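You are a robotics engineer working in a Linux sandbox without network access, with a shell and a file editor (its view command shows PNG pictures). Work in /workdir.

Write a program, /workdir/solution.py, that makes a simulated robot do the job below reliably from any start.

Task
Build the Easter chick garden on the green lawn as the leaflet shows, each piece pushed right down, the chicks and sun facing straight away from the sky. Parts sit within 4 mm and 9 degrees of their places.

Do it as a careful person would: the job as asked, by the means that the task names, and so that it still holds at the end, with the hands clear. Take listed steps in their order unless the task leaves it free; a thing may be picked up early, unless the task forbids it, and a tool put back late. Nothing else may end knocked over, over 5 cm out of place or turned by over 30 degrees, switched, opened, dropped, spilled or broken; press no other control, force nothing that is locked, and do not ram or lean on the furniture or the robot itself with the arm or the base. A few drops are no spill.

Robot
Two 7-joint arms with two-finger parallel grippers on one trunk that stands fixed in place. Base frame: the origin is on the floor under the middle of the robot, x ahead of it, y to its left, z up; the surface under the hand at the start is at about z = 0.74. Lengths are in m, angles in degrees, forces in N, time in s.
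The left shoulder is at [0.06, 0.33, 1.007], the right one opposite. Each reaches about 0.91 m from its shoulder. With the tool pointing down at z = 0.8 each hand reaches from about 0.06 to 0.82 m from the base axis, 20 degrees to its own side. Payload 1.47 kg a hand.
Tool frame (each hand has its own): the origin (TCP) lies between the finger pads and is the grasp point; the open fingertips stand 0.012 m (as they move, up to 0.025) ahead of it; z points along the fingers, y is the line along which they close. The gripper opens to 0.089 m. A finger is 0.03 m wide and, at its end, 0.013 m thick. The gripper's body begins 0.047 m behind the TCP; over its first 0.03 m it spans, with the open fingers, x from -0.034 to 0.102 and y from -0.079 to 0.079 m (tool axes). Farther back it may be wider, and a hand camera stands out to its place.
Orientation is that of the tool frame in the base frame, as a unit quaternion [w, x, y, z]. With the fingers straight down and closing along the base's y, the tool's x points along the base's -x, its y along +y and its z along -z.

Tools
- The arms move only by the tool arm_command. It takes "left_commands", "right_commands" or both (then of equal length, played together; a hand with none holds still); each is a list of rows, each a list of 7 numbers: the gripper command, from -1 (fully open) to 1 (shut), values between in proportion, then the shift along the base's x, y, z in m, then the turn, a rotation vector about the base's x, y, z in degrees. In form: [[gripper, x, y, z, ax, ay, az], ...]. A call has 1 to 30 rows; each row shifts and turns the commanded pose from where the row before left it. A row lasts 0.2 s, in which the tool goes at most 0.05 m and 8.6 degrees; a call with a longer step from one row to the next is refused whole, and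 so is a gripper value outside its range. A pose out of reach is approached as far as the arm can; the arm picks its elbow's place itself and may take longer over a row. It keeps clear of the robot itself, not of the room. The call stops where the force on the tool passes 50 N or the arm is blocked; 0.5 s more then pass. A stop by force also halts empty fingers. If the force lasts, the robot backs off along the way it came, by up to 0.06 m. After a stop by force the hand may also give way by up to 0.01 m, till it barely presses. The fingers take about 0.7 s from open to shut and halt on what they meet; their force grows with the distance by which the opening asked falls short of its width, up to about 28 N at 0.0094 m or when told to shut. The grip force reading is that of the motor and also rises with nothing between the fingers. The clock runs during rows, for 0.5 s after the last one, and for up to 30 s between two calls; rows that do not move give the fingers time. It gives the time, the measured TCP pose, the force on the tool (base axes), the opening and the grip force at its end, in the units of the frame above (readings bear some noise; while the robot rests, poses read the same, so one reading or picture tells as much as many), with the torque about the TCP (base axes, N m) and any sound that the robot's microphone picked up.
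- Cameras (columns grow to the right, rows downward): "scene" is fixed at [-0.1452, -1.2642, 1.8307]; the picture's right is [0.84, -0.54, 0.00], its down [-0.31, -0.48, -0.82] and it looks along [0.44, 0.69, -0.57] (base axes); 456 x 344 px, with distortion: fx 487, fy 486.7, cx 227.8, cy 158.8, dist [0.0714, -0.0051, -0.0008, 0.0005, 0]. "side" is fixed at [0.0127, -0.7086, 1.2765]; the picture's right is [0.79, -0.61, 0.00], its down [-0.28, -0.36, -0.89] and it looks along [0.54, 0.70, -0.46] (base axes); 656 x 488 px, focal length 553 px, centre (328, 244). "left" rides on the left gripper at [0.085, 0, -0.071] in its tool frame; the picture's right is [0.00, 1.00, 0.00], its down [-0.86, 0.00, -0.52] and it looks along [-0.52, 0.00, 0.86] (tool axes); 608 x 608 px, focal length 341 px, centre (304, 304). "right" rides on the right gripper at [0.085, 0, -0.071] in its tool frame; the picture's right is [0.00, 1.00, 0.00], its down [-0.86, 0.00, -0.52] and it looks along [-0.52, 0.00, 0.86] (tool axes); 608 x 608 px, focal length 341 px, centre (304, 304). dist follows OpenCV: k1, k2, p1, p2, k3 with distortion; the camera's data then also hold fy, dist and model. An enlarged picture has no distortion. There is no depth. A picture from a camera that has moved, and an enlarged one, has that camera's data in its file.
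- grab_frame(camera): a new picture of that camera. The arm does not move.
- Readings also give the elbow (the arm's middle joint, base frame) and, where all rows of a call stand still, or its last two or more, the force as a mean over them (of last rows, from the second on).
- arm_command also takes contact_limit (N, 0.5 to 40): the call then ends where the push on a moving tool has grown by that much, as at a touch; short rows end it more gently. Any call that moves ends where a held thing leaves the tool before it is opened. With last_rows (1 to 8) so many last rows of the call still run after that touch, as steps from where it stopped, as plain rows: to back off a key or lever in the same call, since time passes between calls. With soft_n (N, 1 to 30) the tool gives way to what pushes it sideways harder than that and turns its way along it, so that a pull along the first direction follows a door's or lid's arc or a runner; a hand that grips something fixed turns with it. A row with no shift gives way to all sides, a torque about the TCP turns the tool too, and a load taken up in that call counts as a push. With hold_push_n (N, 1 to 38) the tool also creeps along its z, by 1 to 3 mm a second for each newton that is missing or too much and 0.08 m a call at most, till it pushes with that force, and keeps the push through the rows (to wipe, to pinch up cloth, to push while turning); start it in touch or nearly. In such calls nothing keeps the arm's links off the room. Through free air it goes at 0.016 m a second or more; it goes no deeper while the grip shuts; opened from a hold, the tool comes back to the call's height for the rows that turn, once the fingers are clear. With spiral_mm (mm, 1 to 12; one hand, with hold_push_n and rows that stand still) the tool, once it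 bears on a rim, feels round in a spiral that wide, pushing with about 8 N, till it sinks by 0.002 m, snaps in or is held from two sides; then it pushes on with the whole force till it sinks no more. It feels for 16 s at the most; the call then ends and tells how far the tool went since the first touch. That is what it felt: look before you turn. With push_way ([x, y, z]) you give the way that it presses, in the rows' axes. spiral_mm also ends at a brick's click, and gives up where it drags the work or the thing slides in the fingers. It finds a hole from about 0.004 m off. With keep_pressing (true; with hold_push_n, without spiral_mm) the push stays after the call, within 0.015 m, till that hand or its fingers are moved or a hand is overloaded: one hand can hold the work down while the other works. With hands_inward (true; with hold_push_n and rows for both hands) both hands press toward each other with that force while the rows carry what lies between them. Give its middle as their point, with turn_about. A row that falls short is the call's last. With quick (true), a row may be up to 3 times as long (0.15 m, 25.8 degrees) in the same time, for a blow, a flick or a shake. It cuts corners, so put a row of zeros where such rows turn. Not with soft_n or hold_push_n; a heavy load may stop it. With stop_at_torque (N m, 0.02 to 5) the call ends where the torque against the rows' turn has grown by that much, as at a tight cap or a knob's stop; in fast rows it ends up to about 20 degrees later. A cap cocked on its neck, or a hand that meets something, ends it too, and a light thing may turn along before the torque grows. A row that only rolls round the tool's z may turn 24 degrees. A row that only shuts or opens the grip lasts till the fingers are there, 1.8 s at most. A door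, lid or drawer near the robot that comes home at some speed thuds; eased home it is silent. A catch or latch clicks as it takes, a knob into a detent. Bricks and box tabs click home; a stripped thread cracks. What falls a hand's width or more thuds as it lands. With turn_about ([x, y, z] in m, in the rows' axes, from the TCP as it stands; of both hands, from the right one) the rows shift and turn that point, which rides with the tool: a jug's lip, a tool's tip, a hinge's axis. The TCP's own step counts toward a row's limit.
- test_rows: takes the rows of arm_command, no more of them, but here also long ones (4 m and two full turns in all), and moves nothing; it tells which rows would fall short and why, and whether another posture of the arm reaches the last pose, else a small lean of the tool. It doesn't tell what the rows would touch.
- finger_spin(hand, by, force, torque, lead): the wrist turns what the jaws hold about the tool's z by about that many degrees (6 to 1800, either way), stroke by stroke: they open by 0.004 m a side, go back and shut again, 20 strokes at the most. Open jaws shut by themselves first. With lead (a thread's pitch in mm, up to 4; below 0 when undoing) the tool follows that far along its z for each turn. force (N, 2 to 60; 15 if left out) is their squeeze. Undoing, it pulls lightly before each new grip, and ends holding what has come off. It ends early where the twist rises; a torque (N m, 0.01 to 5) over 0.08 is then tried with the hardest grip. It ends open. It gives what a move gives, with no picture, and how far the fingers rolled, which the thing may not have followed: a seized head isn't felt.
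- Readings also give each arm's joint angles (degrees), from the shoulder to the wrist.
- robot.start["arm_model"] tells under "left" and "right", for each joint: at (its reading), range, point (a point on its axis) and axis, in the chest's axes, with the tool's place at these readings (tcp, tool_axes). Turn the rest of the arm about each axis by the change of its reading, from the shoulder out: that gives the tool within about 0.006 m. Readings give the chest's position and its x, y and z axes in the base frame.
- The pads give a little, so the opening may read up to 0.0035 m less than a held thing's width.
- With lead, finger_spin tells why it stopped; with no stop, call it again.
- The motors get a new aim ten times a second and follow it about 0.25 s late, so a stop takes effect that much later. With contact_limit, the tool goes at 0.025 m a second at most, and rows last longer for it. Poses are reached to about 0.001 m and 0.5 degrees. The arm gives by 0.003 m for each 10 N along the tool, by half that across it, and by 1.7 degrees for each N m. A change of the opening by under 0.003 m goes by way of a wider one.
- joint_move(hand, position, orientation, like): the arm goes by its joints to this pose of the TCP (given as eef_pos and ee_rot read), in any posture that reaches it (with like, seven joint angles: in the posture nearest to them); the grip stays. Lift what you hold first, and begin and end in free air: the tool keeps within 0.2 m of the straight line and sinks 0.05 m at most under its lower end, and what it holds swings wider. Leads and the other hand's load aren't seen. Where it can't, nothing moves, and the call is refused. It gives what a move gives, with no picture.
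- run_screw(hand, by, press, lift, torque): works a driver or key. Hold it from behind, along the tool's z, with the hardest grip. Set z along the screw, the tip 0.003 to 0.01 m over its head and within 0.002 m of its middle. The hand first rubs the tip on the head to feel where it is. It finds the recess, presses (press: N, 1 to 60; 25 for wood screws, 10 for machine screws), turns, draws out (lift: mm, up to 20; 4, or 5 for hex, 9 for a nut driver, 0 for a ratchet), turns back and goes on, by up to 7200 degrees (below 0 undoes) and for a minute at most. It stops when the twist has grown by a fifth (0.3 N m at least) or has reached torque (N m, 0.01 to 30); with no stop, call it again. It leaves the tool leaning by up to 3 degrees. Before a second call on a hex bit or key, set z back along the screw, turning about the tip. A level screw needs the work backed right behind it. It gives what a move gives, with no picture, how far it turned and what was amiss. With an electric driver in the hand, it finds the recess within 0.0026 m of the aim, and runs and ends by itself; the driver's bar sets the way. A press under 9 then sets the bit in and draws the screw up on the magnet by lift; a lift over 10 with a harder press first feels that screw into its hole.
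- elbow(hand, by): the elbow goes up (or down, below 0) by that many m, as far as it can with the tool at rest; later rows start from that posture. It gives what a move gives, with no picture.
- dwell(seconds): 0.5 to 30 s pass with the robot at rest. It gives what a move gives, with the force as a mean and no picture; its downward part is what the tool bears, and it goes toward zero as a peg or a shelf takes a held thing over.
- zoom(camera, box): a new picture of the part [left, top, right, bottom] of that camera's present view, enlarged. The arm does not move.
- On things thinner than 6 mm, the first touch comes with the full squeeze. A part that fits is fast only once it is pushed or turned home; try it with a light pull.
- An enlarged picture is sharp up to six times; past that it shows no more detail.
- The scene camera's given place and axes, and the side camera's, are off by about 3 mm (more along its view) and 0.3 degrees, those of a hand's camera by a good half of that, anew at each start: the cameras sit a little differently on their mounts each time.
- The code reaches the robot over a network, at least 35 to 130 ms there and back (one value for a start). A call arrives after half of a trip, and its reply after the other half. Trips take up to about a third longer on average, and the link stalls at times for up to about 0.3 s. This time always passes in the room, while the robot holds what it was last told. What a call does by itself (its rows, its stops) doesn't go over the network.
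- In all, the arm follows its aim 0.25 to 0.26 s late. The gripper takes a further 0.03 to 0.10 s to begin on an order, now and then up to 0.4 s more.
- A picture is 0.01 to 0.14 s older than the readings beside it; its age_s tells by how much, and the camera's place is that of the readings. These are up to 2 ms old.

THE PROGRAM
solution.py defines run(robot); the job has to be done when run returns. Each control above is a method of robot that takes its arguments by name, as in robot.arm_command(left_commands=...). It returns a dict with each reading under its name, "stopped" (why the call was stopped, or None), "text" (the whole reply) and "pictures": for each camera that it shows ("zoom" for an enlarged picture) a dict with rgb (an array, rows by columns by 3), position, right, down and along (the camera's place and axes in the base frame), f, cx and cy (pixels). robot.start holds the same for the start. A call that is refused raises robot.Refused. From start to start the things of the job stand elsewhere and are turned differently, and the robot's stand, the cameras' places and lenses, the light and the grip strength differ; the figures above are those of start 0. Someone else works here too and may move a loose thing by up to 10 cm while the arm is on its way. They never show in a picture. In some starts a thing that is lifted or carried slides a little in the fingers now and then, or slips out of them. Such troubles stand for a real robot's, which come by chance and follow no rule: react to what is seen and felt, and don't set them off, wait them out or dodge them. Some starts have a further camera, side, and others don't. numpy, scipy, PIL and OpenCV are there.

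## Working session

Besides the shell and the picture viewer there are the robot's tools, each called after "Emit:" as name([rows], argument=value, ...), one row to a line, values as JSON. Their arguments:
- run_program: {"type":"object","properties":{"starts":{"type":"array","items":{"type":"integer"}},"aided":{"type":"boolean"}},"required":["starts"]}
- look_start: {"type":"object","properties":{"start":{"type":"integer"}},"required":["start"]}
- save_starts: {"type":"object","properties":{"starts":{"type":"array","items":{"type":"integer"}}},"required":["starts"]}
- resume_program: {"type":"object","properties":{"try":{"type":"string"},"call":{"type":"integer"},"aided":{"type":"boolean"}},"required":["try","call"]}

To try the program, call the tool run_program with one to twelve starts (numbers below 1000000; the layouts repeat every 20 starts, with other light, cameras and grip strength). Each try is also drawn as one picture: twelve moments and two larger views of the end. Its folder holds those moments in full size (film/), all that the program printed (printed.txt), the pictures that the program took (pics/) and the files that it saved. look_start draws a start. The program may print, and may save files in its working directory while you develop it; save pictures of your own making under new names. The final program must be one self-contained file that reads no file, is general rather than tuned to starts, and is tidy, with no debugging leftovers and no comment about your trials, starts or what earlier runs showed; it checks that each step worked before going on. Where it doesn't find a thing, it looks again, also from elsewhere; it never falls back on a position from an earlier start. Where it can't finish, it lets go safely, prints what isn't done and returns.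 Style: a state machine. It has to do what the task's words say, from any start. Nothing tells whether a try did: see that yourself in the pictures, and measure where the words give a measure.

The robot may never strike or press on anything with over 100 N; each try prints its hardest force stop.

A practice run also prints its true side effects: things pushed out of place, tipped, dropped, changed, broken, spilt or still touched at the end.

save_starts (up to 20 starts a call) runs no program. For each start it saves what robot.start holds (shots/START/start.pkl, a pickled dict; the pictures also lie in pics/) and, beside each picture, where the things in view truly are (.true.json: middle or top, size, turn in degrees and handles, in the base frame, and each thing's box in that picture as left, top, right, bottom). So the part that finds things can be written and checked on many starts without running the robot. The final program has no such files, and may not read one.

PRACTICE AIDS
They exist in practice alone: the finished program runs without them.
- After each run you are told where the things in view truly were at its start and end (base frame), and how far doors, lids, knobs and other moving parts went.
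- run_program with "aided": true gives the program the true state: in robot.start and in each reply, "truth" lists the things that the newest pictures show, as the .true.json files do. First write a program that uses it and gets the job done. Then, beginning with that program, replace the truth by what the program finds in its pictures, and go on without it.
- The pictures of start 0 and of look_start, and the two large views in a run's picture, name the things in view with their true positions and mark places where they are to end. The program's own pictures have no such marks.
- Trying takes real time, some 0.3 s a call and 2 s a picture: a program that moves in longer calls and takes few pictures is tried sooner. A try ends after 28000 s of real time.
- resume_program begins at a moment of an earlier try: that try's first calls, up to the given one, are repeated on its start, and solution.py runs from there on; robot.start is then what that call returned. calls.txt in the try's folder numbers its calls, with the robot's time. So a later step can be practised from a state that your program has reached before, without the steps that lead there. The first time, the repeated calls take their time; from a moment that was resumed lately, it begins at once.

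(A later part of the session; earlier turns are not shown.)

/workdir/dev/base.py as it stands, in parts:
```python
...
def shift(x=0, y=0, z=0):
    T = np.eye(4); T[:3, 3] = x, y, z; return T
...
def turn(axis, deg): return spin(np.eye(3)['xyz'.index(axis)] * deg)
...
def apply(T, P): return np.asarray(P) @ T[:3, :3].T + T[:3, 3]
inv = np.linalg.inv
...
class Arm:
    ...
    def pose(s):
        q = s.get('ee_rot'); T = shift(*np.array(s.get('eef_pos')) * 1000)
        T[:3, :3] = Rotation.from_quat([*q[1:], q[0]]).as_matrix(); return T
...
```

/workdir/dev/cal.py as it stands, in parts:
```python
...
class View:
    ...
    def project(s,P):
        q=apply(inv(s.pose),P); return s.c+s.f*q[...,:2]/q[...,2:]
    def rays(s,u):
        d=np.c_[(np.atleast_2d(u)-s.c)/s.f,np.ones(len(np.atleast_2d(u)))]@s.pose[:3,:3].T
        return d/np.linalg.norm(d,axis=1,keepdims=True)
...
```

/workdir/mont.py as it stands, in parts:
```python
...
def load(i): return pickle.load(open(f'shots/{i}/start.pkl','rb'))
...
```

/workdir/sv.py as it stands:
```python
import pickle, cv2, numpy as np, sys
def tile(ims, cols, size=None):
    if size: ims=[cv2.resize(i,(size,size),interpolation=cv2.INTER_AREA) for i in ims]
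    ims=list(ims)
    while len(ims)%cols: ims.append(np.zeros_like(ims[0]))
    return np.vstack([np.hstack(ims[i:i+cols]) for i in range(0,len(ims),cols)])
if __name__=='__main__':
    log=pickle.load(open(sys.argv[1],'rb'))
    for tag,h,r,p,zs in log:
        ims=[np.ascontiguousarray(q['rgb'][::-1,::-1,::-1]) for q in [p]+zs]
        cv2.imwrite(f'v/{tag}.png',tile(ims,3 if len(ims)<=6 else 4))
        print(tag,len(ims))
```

View /workdir/v/a.png

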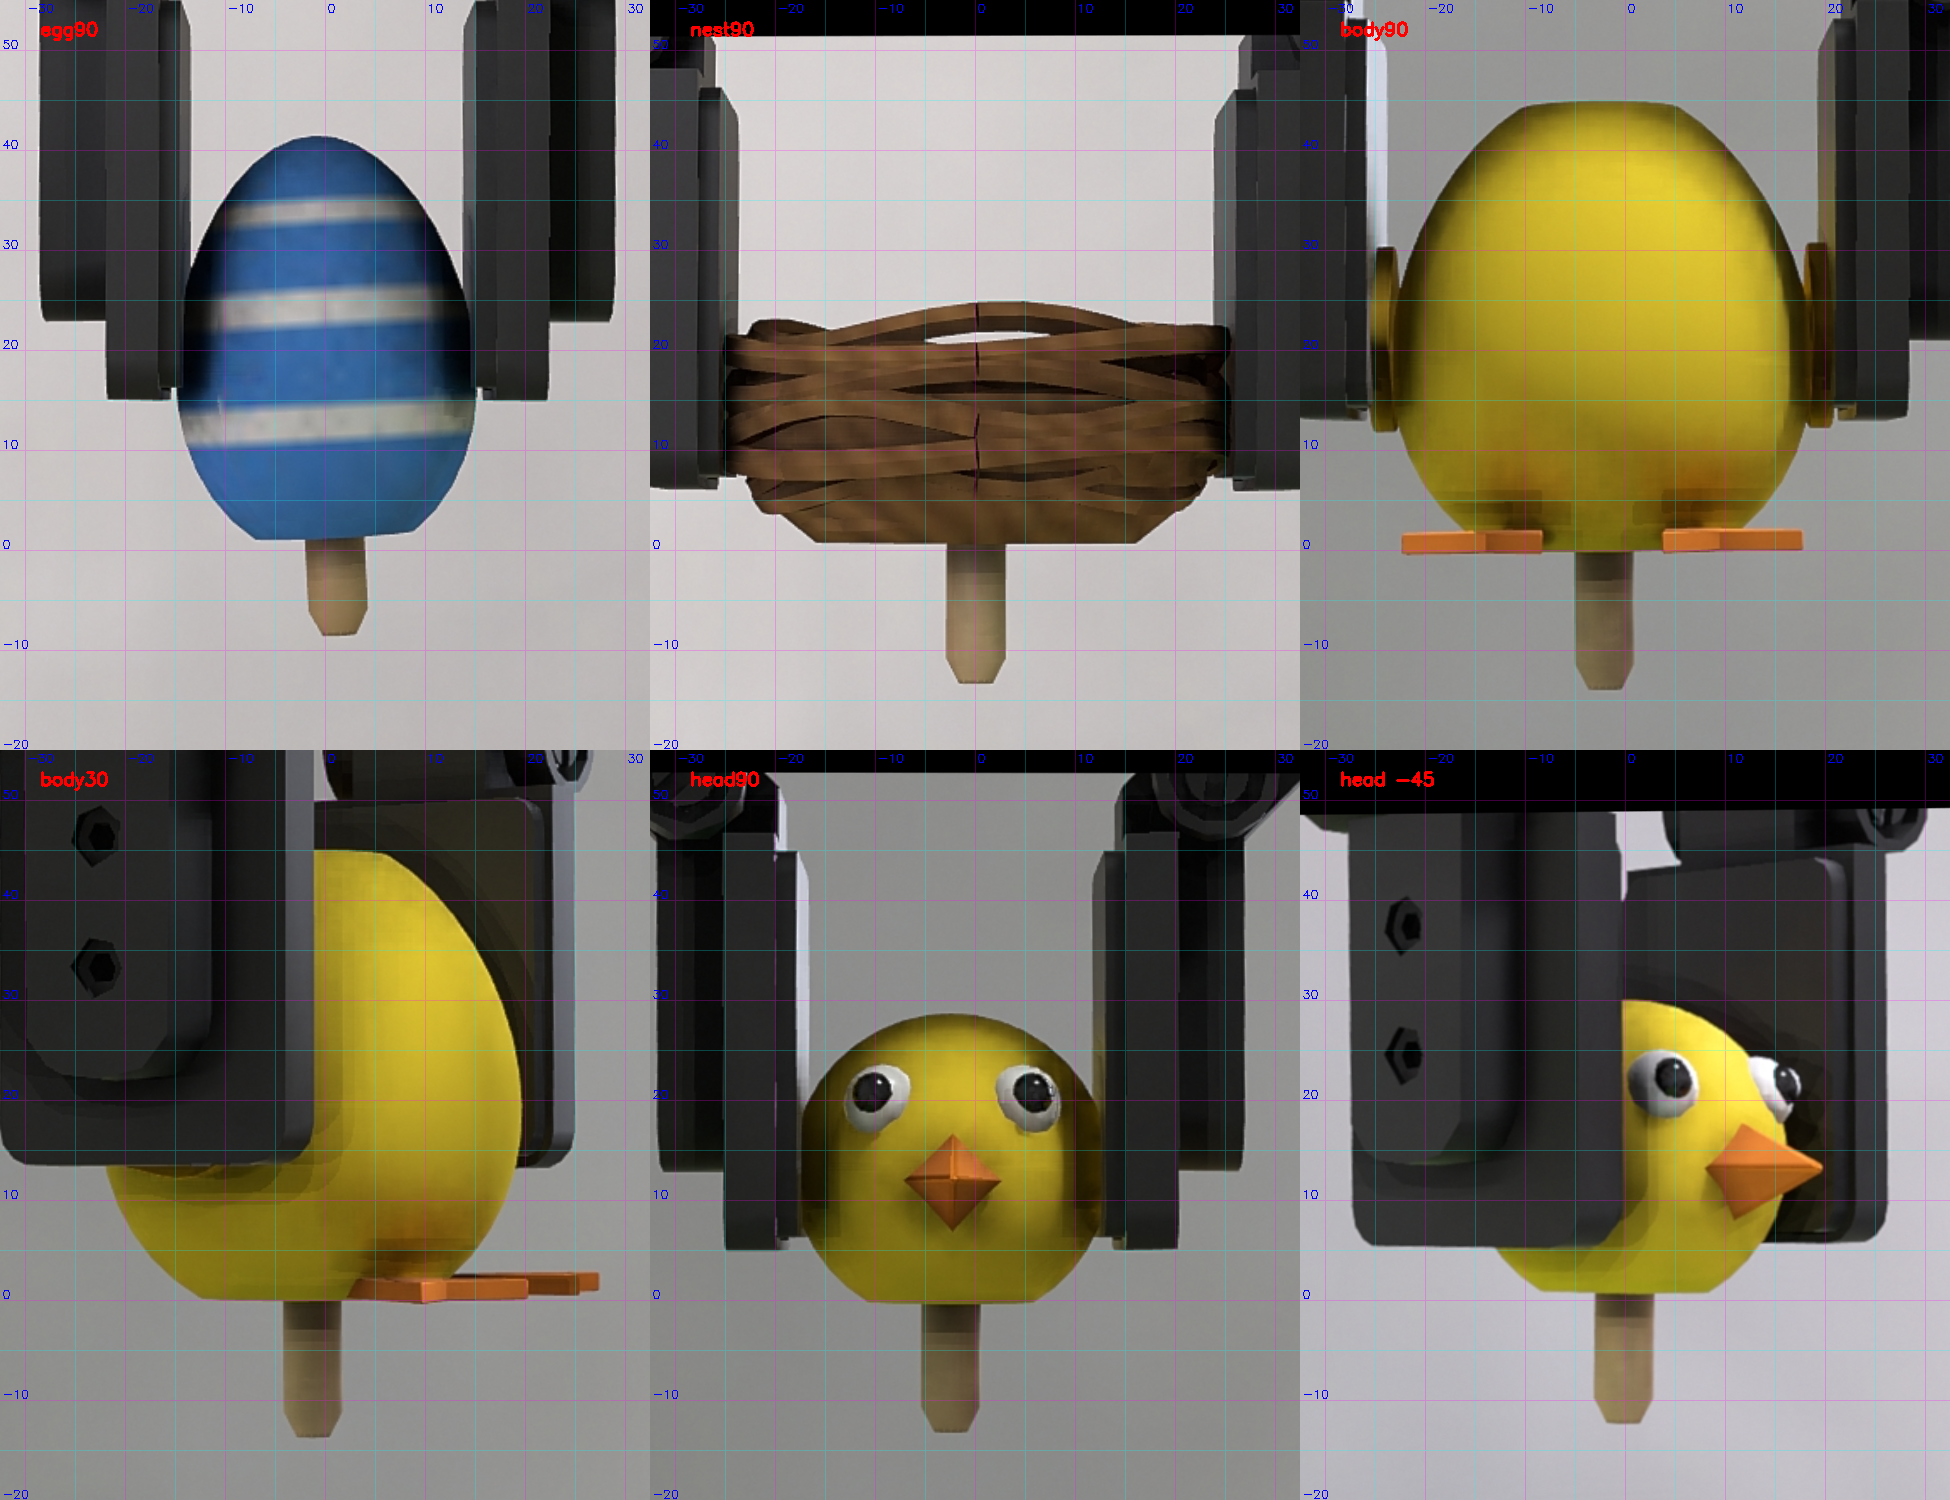

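View /workdir/v/b.png

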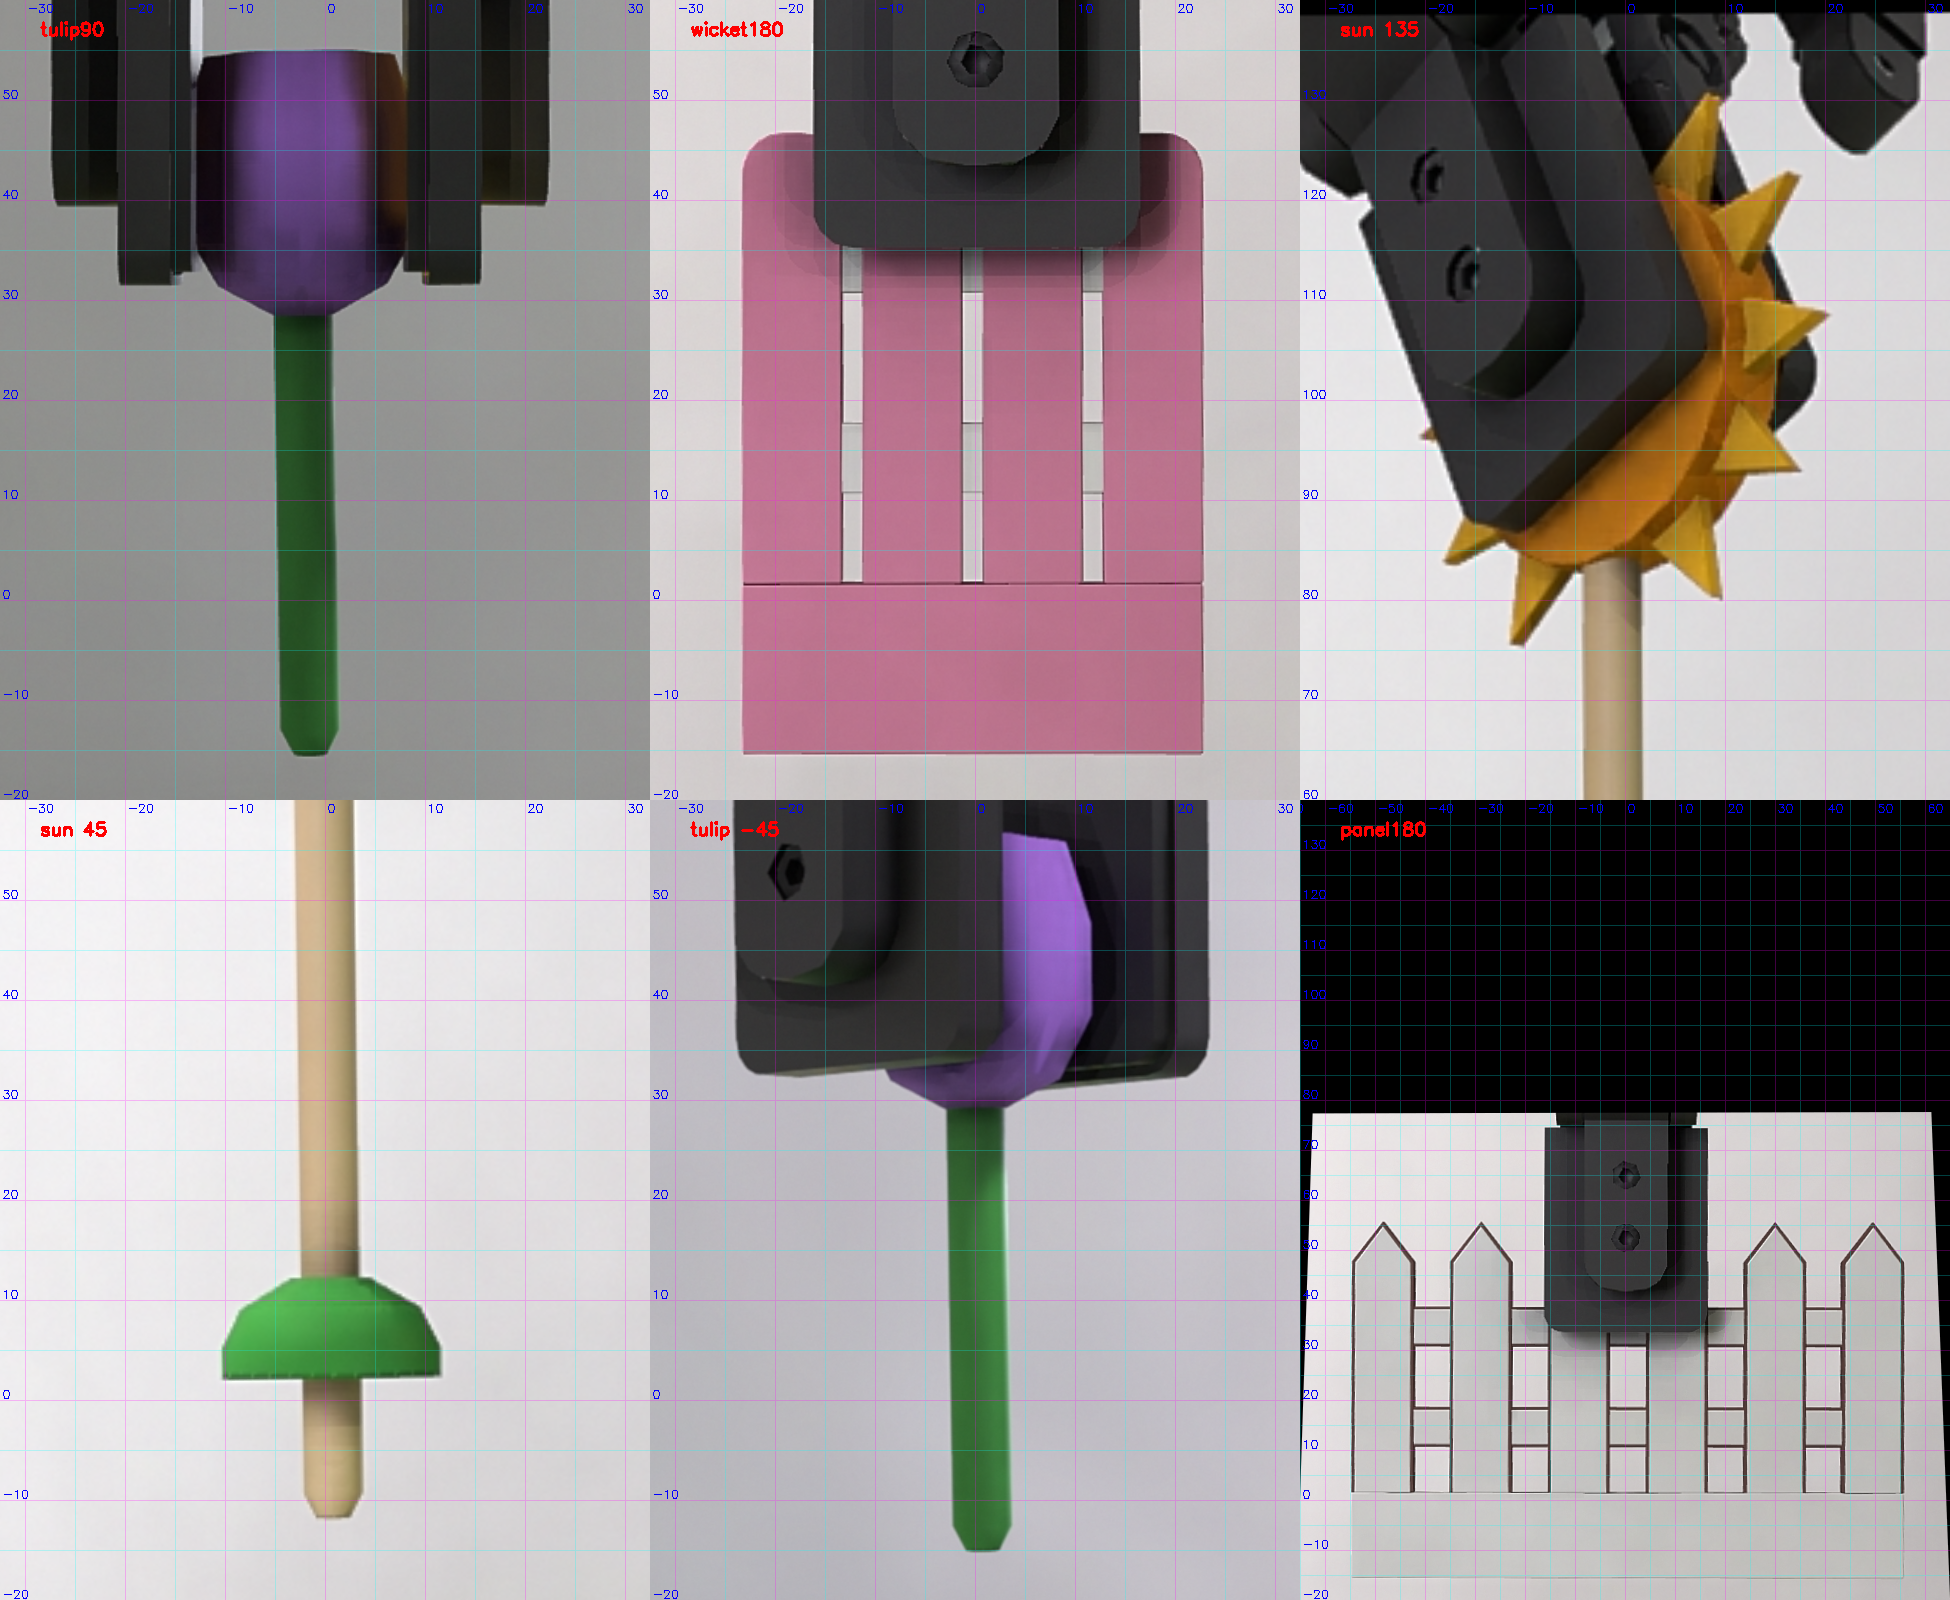

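```bash
cd /workdir; cat > dev/models.py <<'E'
from shape import *
from scipy.spatial import ConvexHull
def lathe(*profile, sides=20):
    a = np.arange(sides) * 2 * np.pi / sides
    return np.array([(r * np.cos(t), r * np.sin(t), z) for z, r in profile for t in a])
def plate(outline, y0, y1): return np.array([(x, y, z) for x, z in outline for y in (y0, y1)], float)
def box(x, y, z): return np.array(list(itertools.product(x, y, z)), float)
def peg(depth, top=1): return lathe((-depth, 1.7), (2.5 - depth, 3), (top, 3), sides=12)
def ball(centre, r, low=-90):
    a = np.radians(np.linspace(low, 90, 9))
    return lathe(*zip(r * np.sin(a), r * np.cos(a))) + centre
def both(colour, P): return [(colour, P), (colour, P * (-1, 1, 1))]
def ring(r, n): return [(r * np.sin(a), r * np.cos(a)) for a in np.arange(n) * 2 * np.pi / n]
class Solid:
    def __init__(s, parts):
        s.colours = np.array([c for c, _ in parts]); hulls = [ConvexHull(P) for _, P in parts]
        s.corners = [h.points[h.vertices] for h in hulls]
        faces = [np.unique(h.equations.round(6), axis=0) for h in hulls]
        s.first = np.cumsum([0] + [len(f) for f in faces[:-1]]); s.faces = np.vstack(faces)
    def cast(s, T, eye, rays):
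        I = inv(T)
        slope = rays @ I[:3, :3].T @ s.faces[:, :3].T
        t = -(s.faces[:, :3] @ apply(I, eye) + s.faces[:, 3]) / (slope + 1e-12)
        enter = np.maximum.reduceat(np.where(slope < 0, t, 0), s.first, axis=1)
        leave = np.minimum.reduceat(np.where(slope >= 0, t, np.inf), s.first, axis=1)
        return np.where(enter < leave, enter, np.inf)
def tulip(c): return Solid([(c, lathe((28, 3), (31, 8.5), (37, 11.2), (46, 11.2), (54, 9.5))), ('stem', peg(16, 29))])
def picket(x, w, z0, z1, z2): return [(x - w, z0), (x + w, z0), (x + w, z1), (x, z2), (x - w, z1)]
XS = (-49, -29.4, -9.8, 9.8, 29.4, 49)
SHAPES = {
 'nest': Solid([('raffia', lathe((0, 16), (4, 22), (8, 25), (21.5, 25))), ('wood', peg(14))]),
 'egg': Solid([('blue', lathe((0, 8), (4, 11.5), (9, 14), (15, 15), (22, 14.4), (28, 12.8), (33, 10.2), (37, 6.8), (39.3, 3.5), (40.2, 0))), ('wood', peg(9.7))]),
 'sun': Solid([('gold', plate(ring(19.5, 24), -4, 4) + (0, 0, 100)), ('stem', lathe((0, 11), (3, 11), (7, 9), (10, 4))), ('wood', peg(14, 82))]
     + [('gold', apply(shift(0, 0, 100) @ turn('y', a), plate([(-4, 18), (4, 18), (0, 28.5)], -1, 1))) for a in range(0, 360, 30)]),
 'sky': Solid([('blue', box((-125, 125), (-2.5, 2.5), (-16, 124)))]),
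 'red': tulip('red'), 'purple': tulip('purple'), 'pink': tulip('pink'),
 'body': Solid([('yellow', lathe((0, 12), (4, 16.3), (10, 19.5), (18, 20.7), (26, 19.8), (33, 17.2), (39, 13), (44.3, 7.8))), ('wood', peg(13.7))]
     + both('yellow', np.array([(x, y, z) for x in (20.5, 23) for y, z in ((-11, 21), (-7, 28), (0, 30), (12, 27), (20, 20), (8, 13), (-4, 12))]))
     + both('orange', np.array([(x, y, z) for z in (0, 2) for x, y in ((6, -12), (10, -12), (19, -25), (13, -27), (6, -29))]))
     + [('yellow', box((-3, 3), (18, 29), (27, 32)))]),
 'head': Solid([('yellow', ball((0, 0, 13.3), 15.5, -59)), ('wood', peg(13)),
     ('orange', np.array([(-4.8, -14.5, 12.3), (4.8, -14.5, 12.3), (0, -14.5, 7.5), (0, -14.5, 17.1), (0, -25.5, 12.3)]))] + both('white', ball((7.4, -11, 20.3), 3.4))),
 'wicket': Solid([('pink', plate([(-23, -16), (23, -16), (23, 45), (8, 54), (-8, 54), (-23, 45)], -1.5, 1.5))]),
 'panel': Solid([('bark', plate(picket(x, 6, 1, 47, 55), -1.5, 1.5)) for x in XS] + [('white', plate(picket(x, 5.6, 0, 46.9, 54.3), -1.55, 1.55)) for x in XS] + [('white', box((-55, 55), (-1.5, 1.5), (-16, 1)))]),
}
def P_(x, y, yaw): return shift(x, y, 768) @ turn('z', yaw)
TRUE = [('sky', P_(580, 367, 0)), ('sun', P_(710, 215, -90)), ('wicket', P_(639, 215, -90)), ('nest', P_(550, 212, -90)), ('egg', P_(460, 212, -90))] + [('panel', P_(x, y, 0)) for x in (505, 655) for y in (276, 321)] \
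  + [(c, P_(x, -405, -90)) for c, x in zip(('red', 'purple', 'purple', 'red', 'pink'), (456, 518, 580, 642, 704))] + [('body', P_(x, -262, a - 90)) for x, a in ((470, 20), (570, -35), (670, 10))] + [('head', P_(x, -340, a - 90)) for x, a in ((470, -30), (570, 15), (670, -50))]
def draw(v, things, k=1, crop=None):
    im = cv2.resize(v.rgb[..., ::-1], None, fx=k, fy=k, interpolation=cv2.INTER_CUBIC)
    for s, T in things:
        for P in s.corners:
            if apply(inv(v.pose) @ T, P)[:, 2].min() < 10: continue
            u = (v.project(apply(T, P)) + .5) * k - .5
            cv2.polylines(im, [(cv2.convexHull(u.astype(np.float32)) * 16).astype(np.int32)], True, (255, 0, 255), 1, cv2.LINE_AA, 4)
    return np.ascontiguousarray(im[::-1, ::-1])
if __name__ == '__main__':
    import an4
    ims = []
    for t, idx in (('rtray', (0, 1, 2, 3, 4, 5)), ('rtray_low', (0, 1, 2))):
        for i in idx: ims.append(draw(View(an4.cal(an4.log[t][4][i])), [(SHAPES[n], T) for n, T in TRUE]))
    cv2.imwrite('v/a.png', tile(ims, 3))
E
python3 dev/models.py
```

```text
(no output)
```

View /workdir/v/a.png

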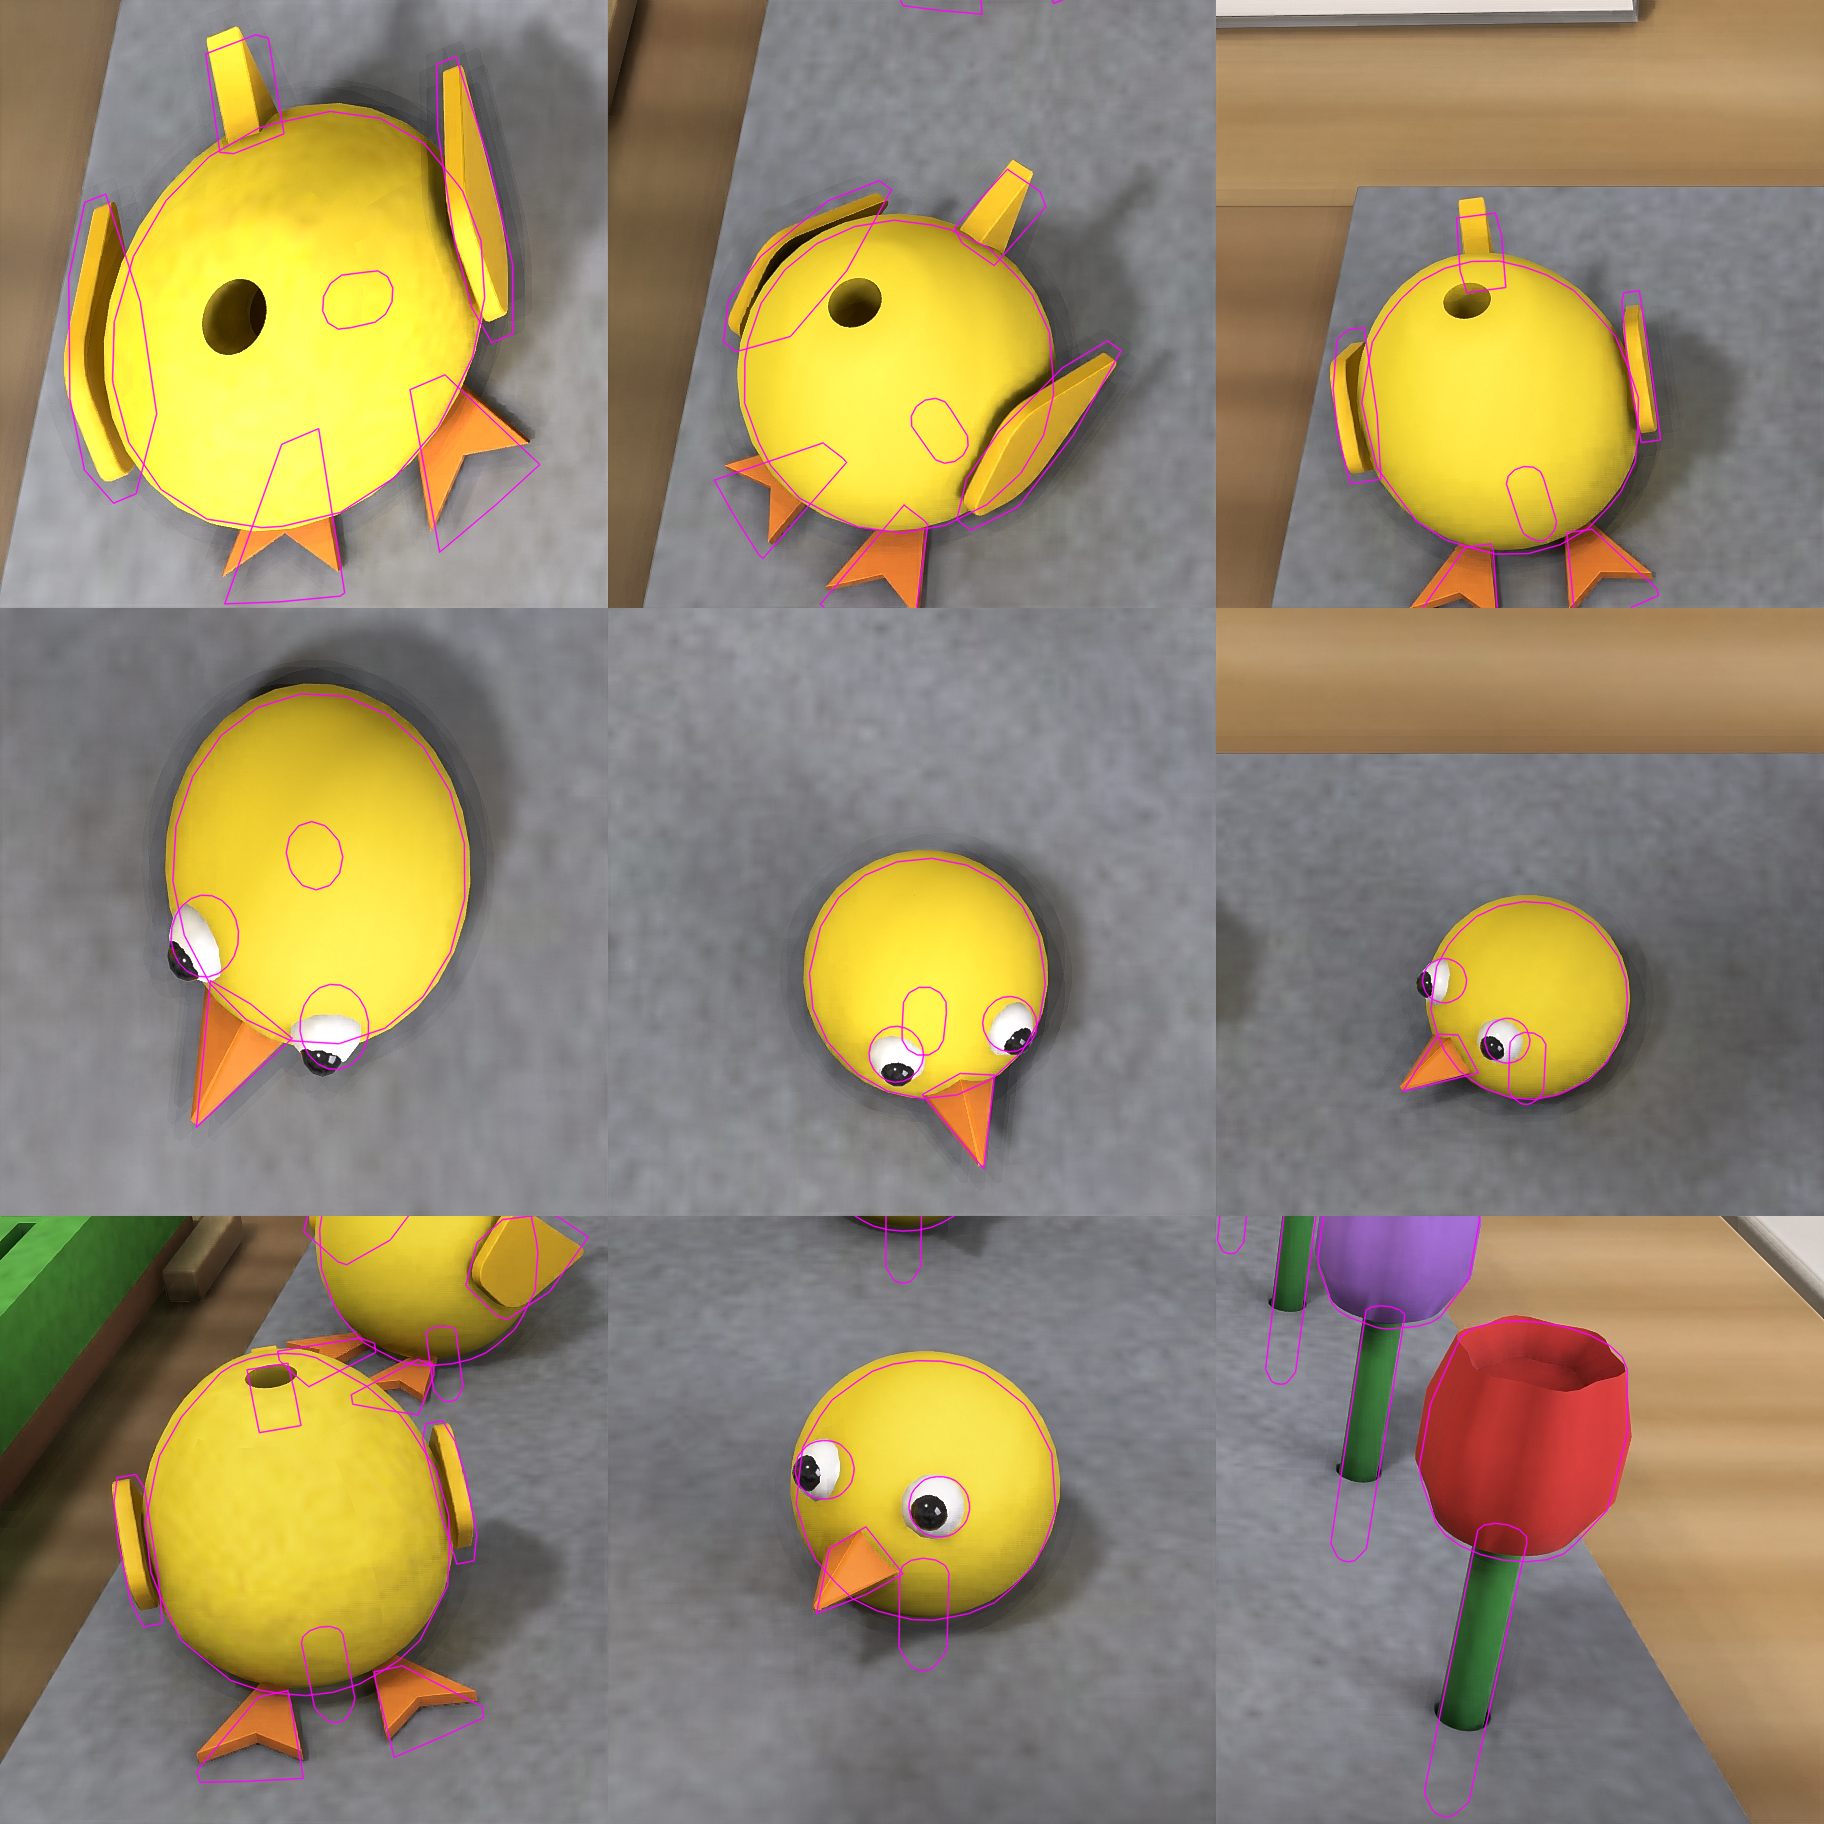

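```bash
cd /workdir; python3 - <<'E'
s=open('dev/models.py').read()
s=s.replace("""for x in (20.5, 23) for y, z in ((-11, 21), (-7, 28), (0, 30), (12, 27), (20, 20), (8, 13), (-4, 12))]))""","""for x in (21, 23) for y, z in ((-9.5, 20), (-6, 27), (2, 29.5), (19, 20), (-2, 12.5), (-7, 14))]))""")
s=s.replace("""     + both('orange', np.array([(x, y, z) for z in (0, 2) for x, y in ((6, -12), (10, -12), (19, -25), (13, -27), (6, -29))]))
     + [('yellow', box((-3, 3), (18, 29), (27, 32)))]),""","""     + [p for toe in ((18.7, -23), (6.5, -26.5)) for p in both('orange', np.array([(x, y, z) for z in (0, 2) for x, y in ((6.5, -10), (11.3, -21), toe)]))]
     + [('yellow', np.array([(x, y, z) for x in (-2, 2) for y, z in ((16, 20), (16, 29), (30, 34.5), (30, 32))]))]),""")
s=s.replace("ball((0, 0, 13.3), 15.5, -59)","ball((0, 0, 13.3), 15.9, -57)")
open('dev/models.py','w').write(s)
E
cat > dev/col.py <<'E'
from models import *
GROUND=Solid([('ground',box((300,900),(-500,500),(700,768)))])
def classes(v,things,step=2):
    yy,xx=np.mgrid[0:608:step,0:608:step]; u=np.c_[xx.ravel(),yy.ravel()]
    best=np.full(len(u),np.inf); lab=np.full(len(u),'',object)
    for n,s,T in things:
        q=v.project(apply(T,np.vstack(s.corners)))
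        if apply(inv(v.pose)@T,np.vstack(s.corners))[:,2].min()<10: m=np.arange(len(u))
        else: m=np.nonzero((u>=q.min(0)).all(1)&(u<=q.max(0)).all(1))[0]
        if not len(m): continue
        d=s.cast(T,v.pose[:3,3],v.rays(u[m])); k=d.argmin(1); d=d.min(1); w=d<best[m]
        best[m[w]]=d[w]; lab[m[w]]=[n+':'+c for c in s.colours[k[w]]]
    return lab.reshape(xx.shape)
import collections
st=collections.defaultdict(list)
for n in (20,21,22,23):
    log=pickle.load(open(f'runs/010_start{n}/survey.pkl','rb')); L,M=pickle.load(open(f'runs/010_start{n}/cal.pkl','rb'))
    for tag,h,r,p,zs in log:
        if tag[-1] in 'DEF' and len(tag)<7:
            v=View(p,M[h]); lab=classes(v,[(n_,SHAPES[n_],T) for n_,T in TRUE]+[('',GROUND,np.eye(4))],1)
            hsv=cv2.cvtColor(v.rgb.astype(np.float32)/255,cv2.COLOR_RGB2HSV)
            for c in set(lab.ravel())-{'',':ground'}:
                m=(lab==c); m[360:]=0
                m=cv2.erode(m.astype(np.uint8),np.ones((3,3) if 'bark' not in c else (2,2)))>0
                if m.sum()>8:
                    x=hsv[m]; 
                    if c.split(':')[1] in('red','pink','bark','orange'): x[:,0]=(x[:,0]+180)%360-180
                    st[c].append(np.percentile(x,[10,50,90],axis=0))
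np.set_printoptions(precision=2)
for c in sorted(st):
    a=np.array(st[c]); print(f'{c:14s}',len(a),'H',a[:,0,0].min().round(),np.percentile(a[:,1,0],[0,50,100]).round(),a[:,2,0].max().round(),' S',a[:,0,1].min().round(2),np.percentile(a[:,1,1],[0,50,100]),a[:,2,1].max().round(2),' V',a[:,0,2].min().round(2),np.percentile(a[:,1,2],[0,50,100]),a[:,2,2].max().round(2))
ims=[]
for n in (20,21,22,23):
    log={l[0]:l for l in pickle.load(open(f'runs/010_start{n}/survey.pkl','rb'))}
    ims+=[np.ascontiguousarray(log[t][3]['rgb'][::-1,::-1,::-1]) for t in ('leftD','leftE','leftF','rightE')]
cv2.imwrite('v/a.png',tile(ims,4,490))
E
python3 dev/col.py
```

```text
bash:  2300 Killed                     python3 dev/col.py
```

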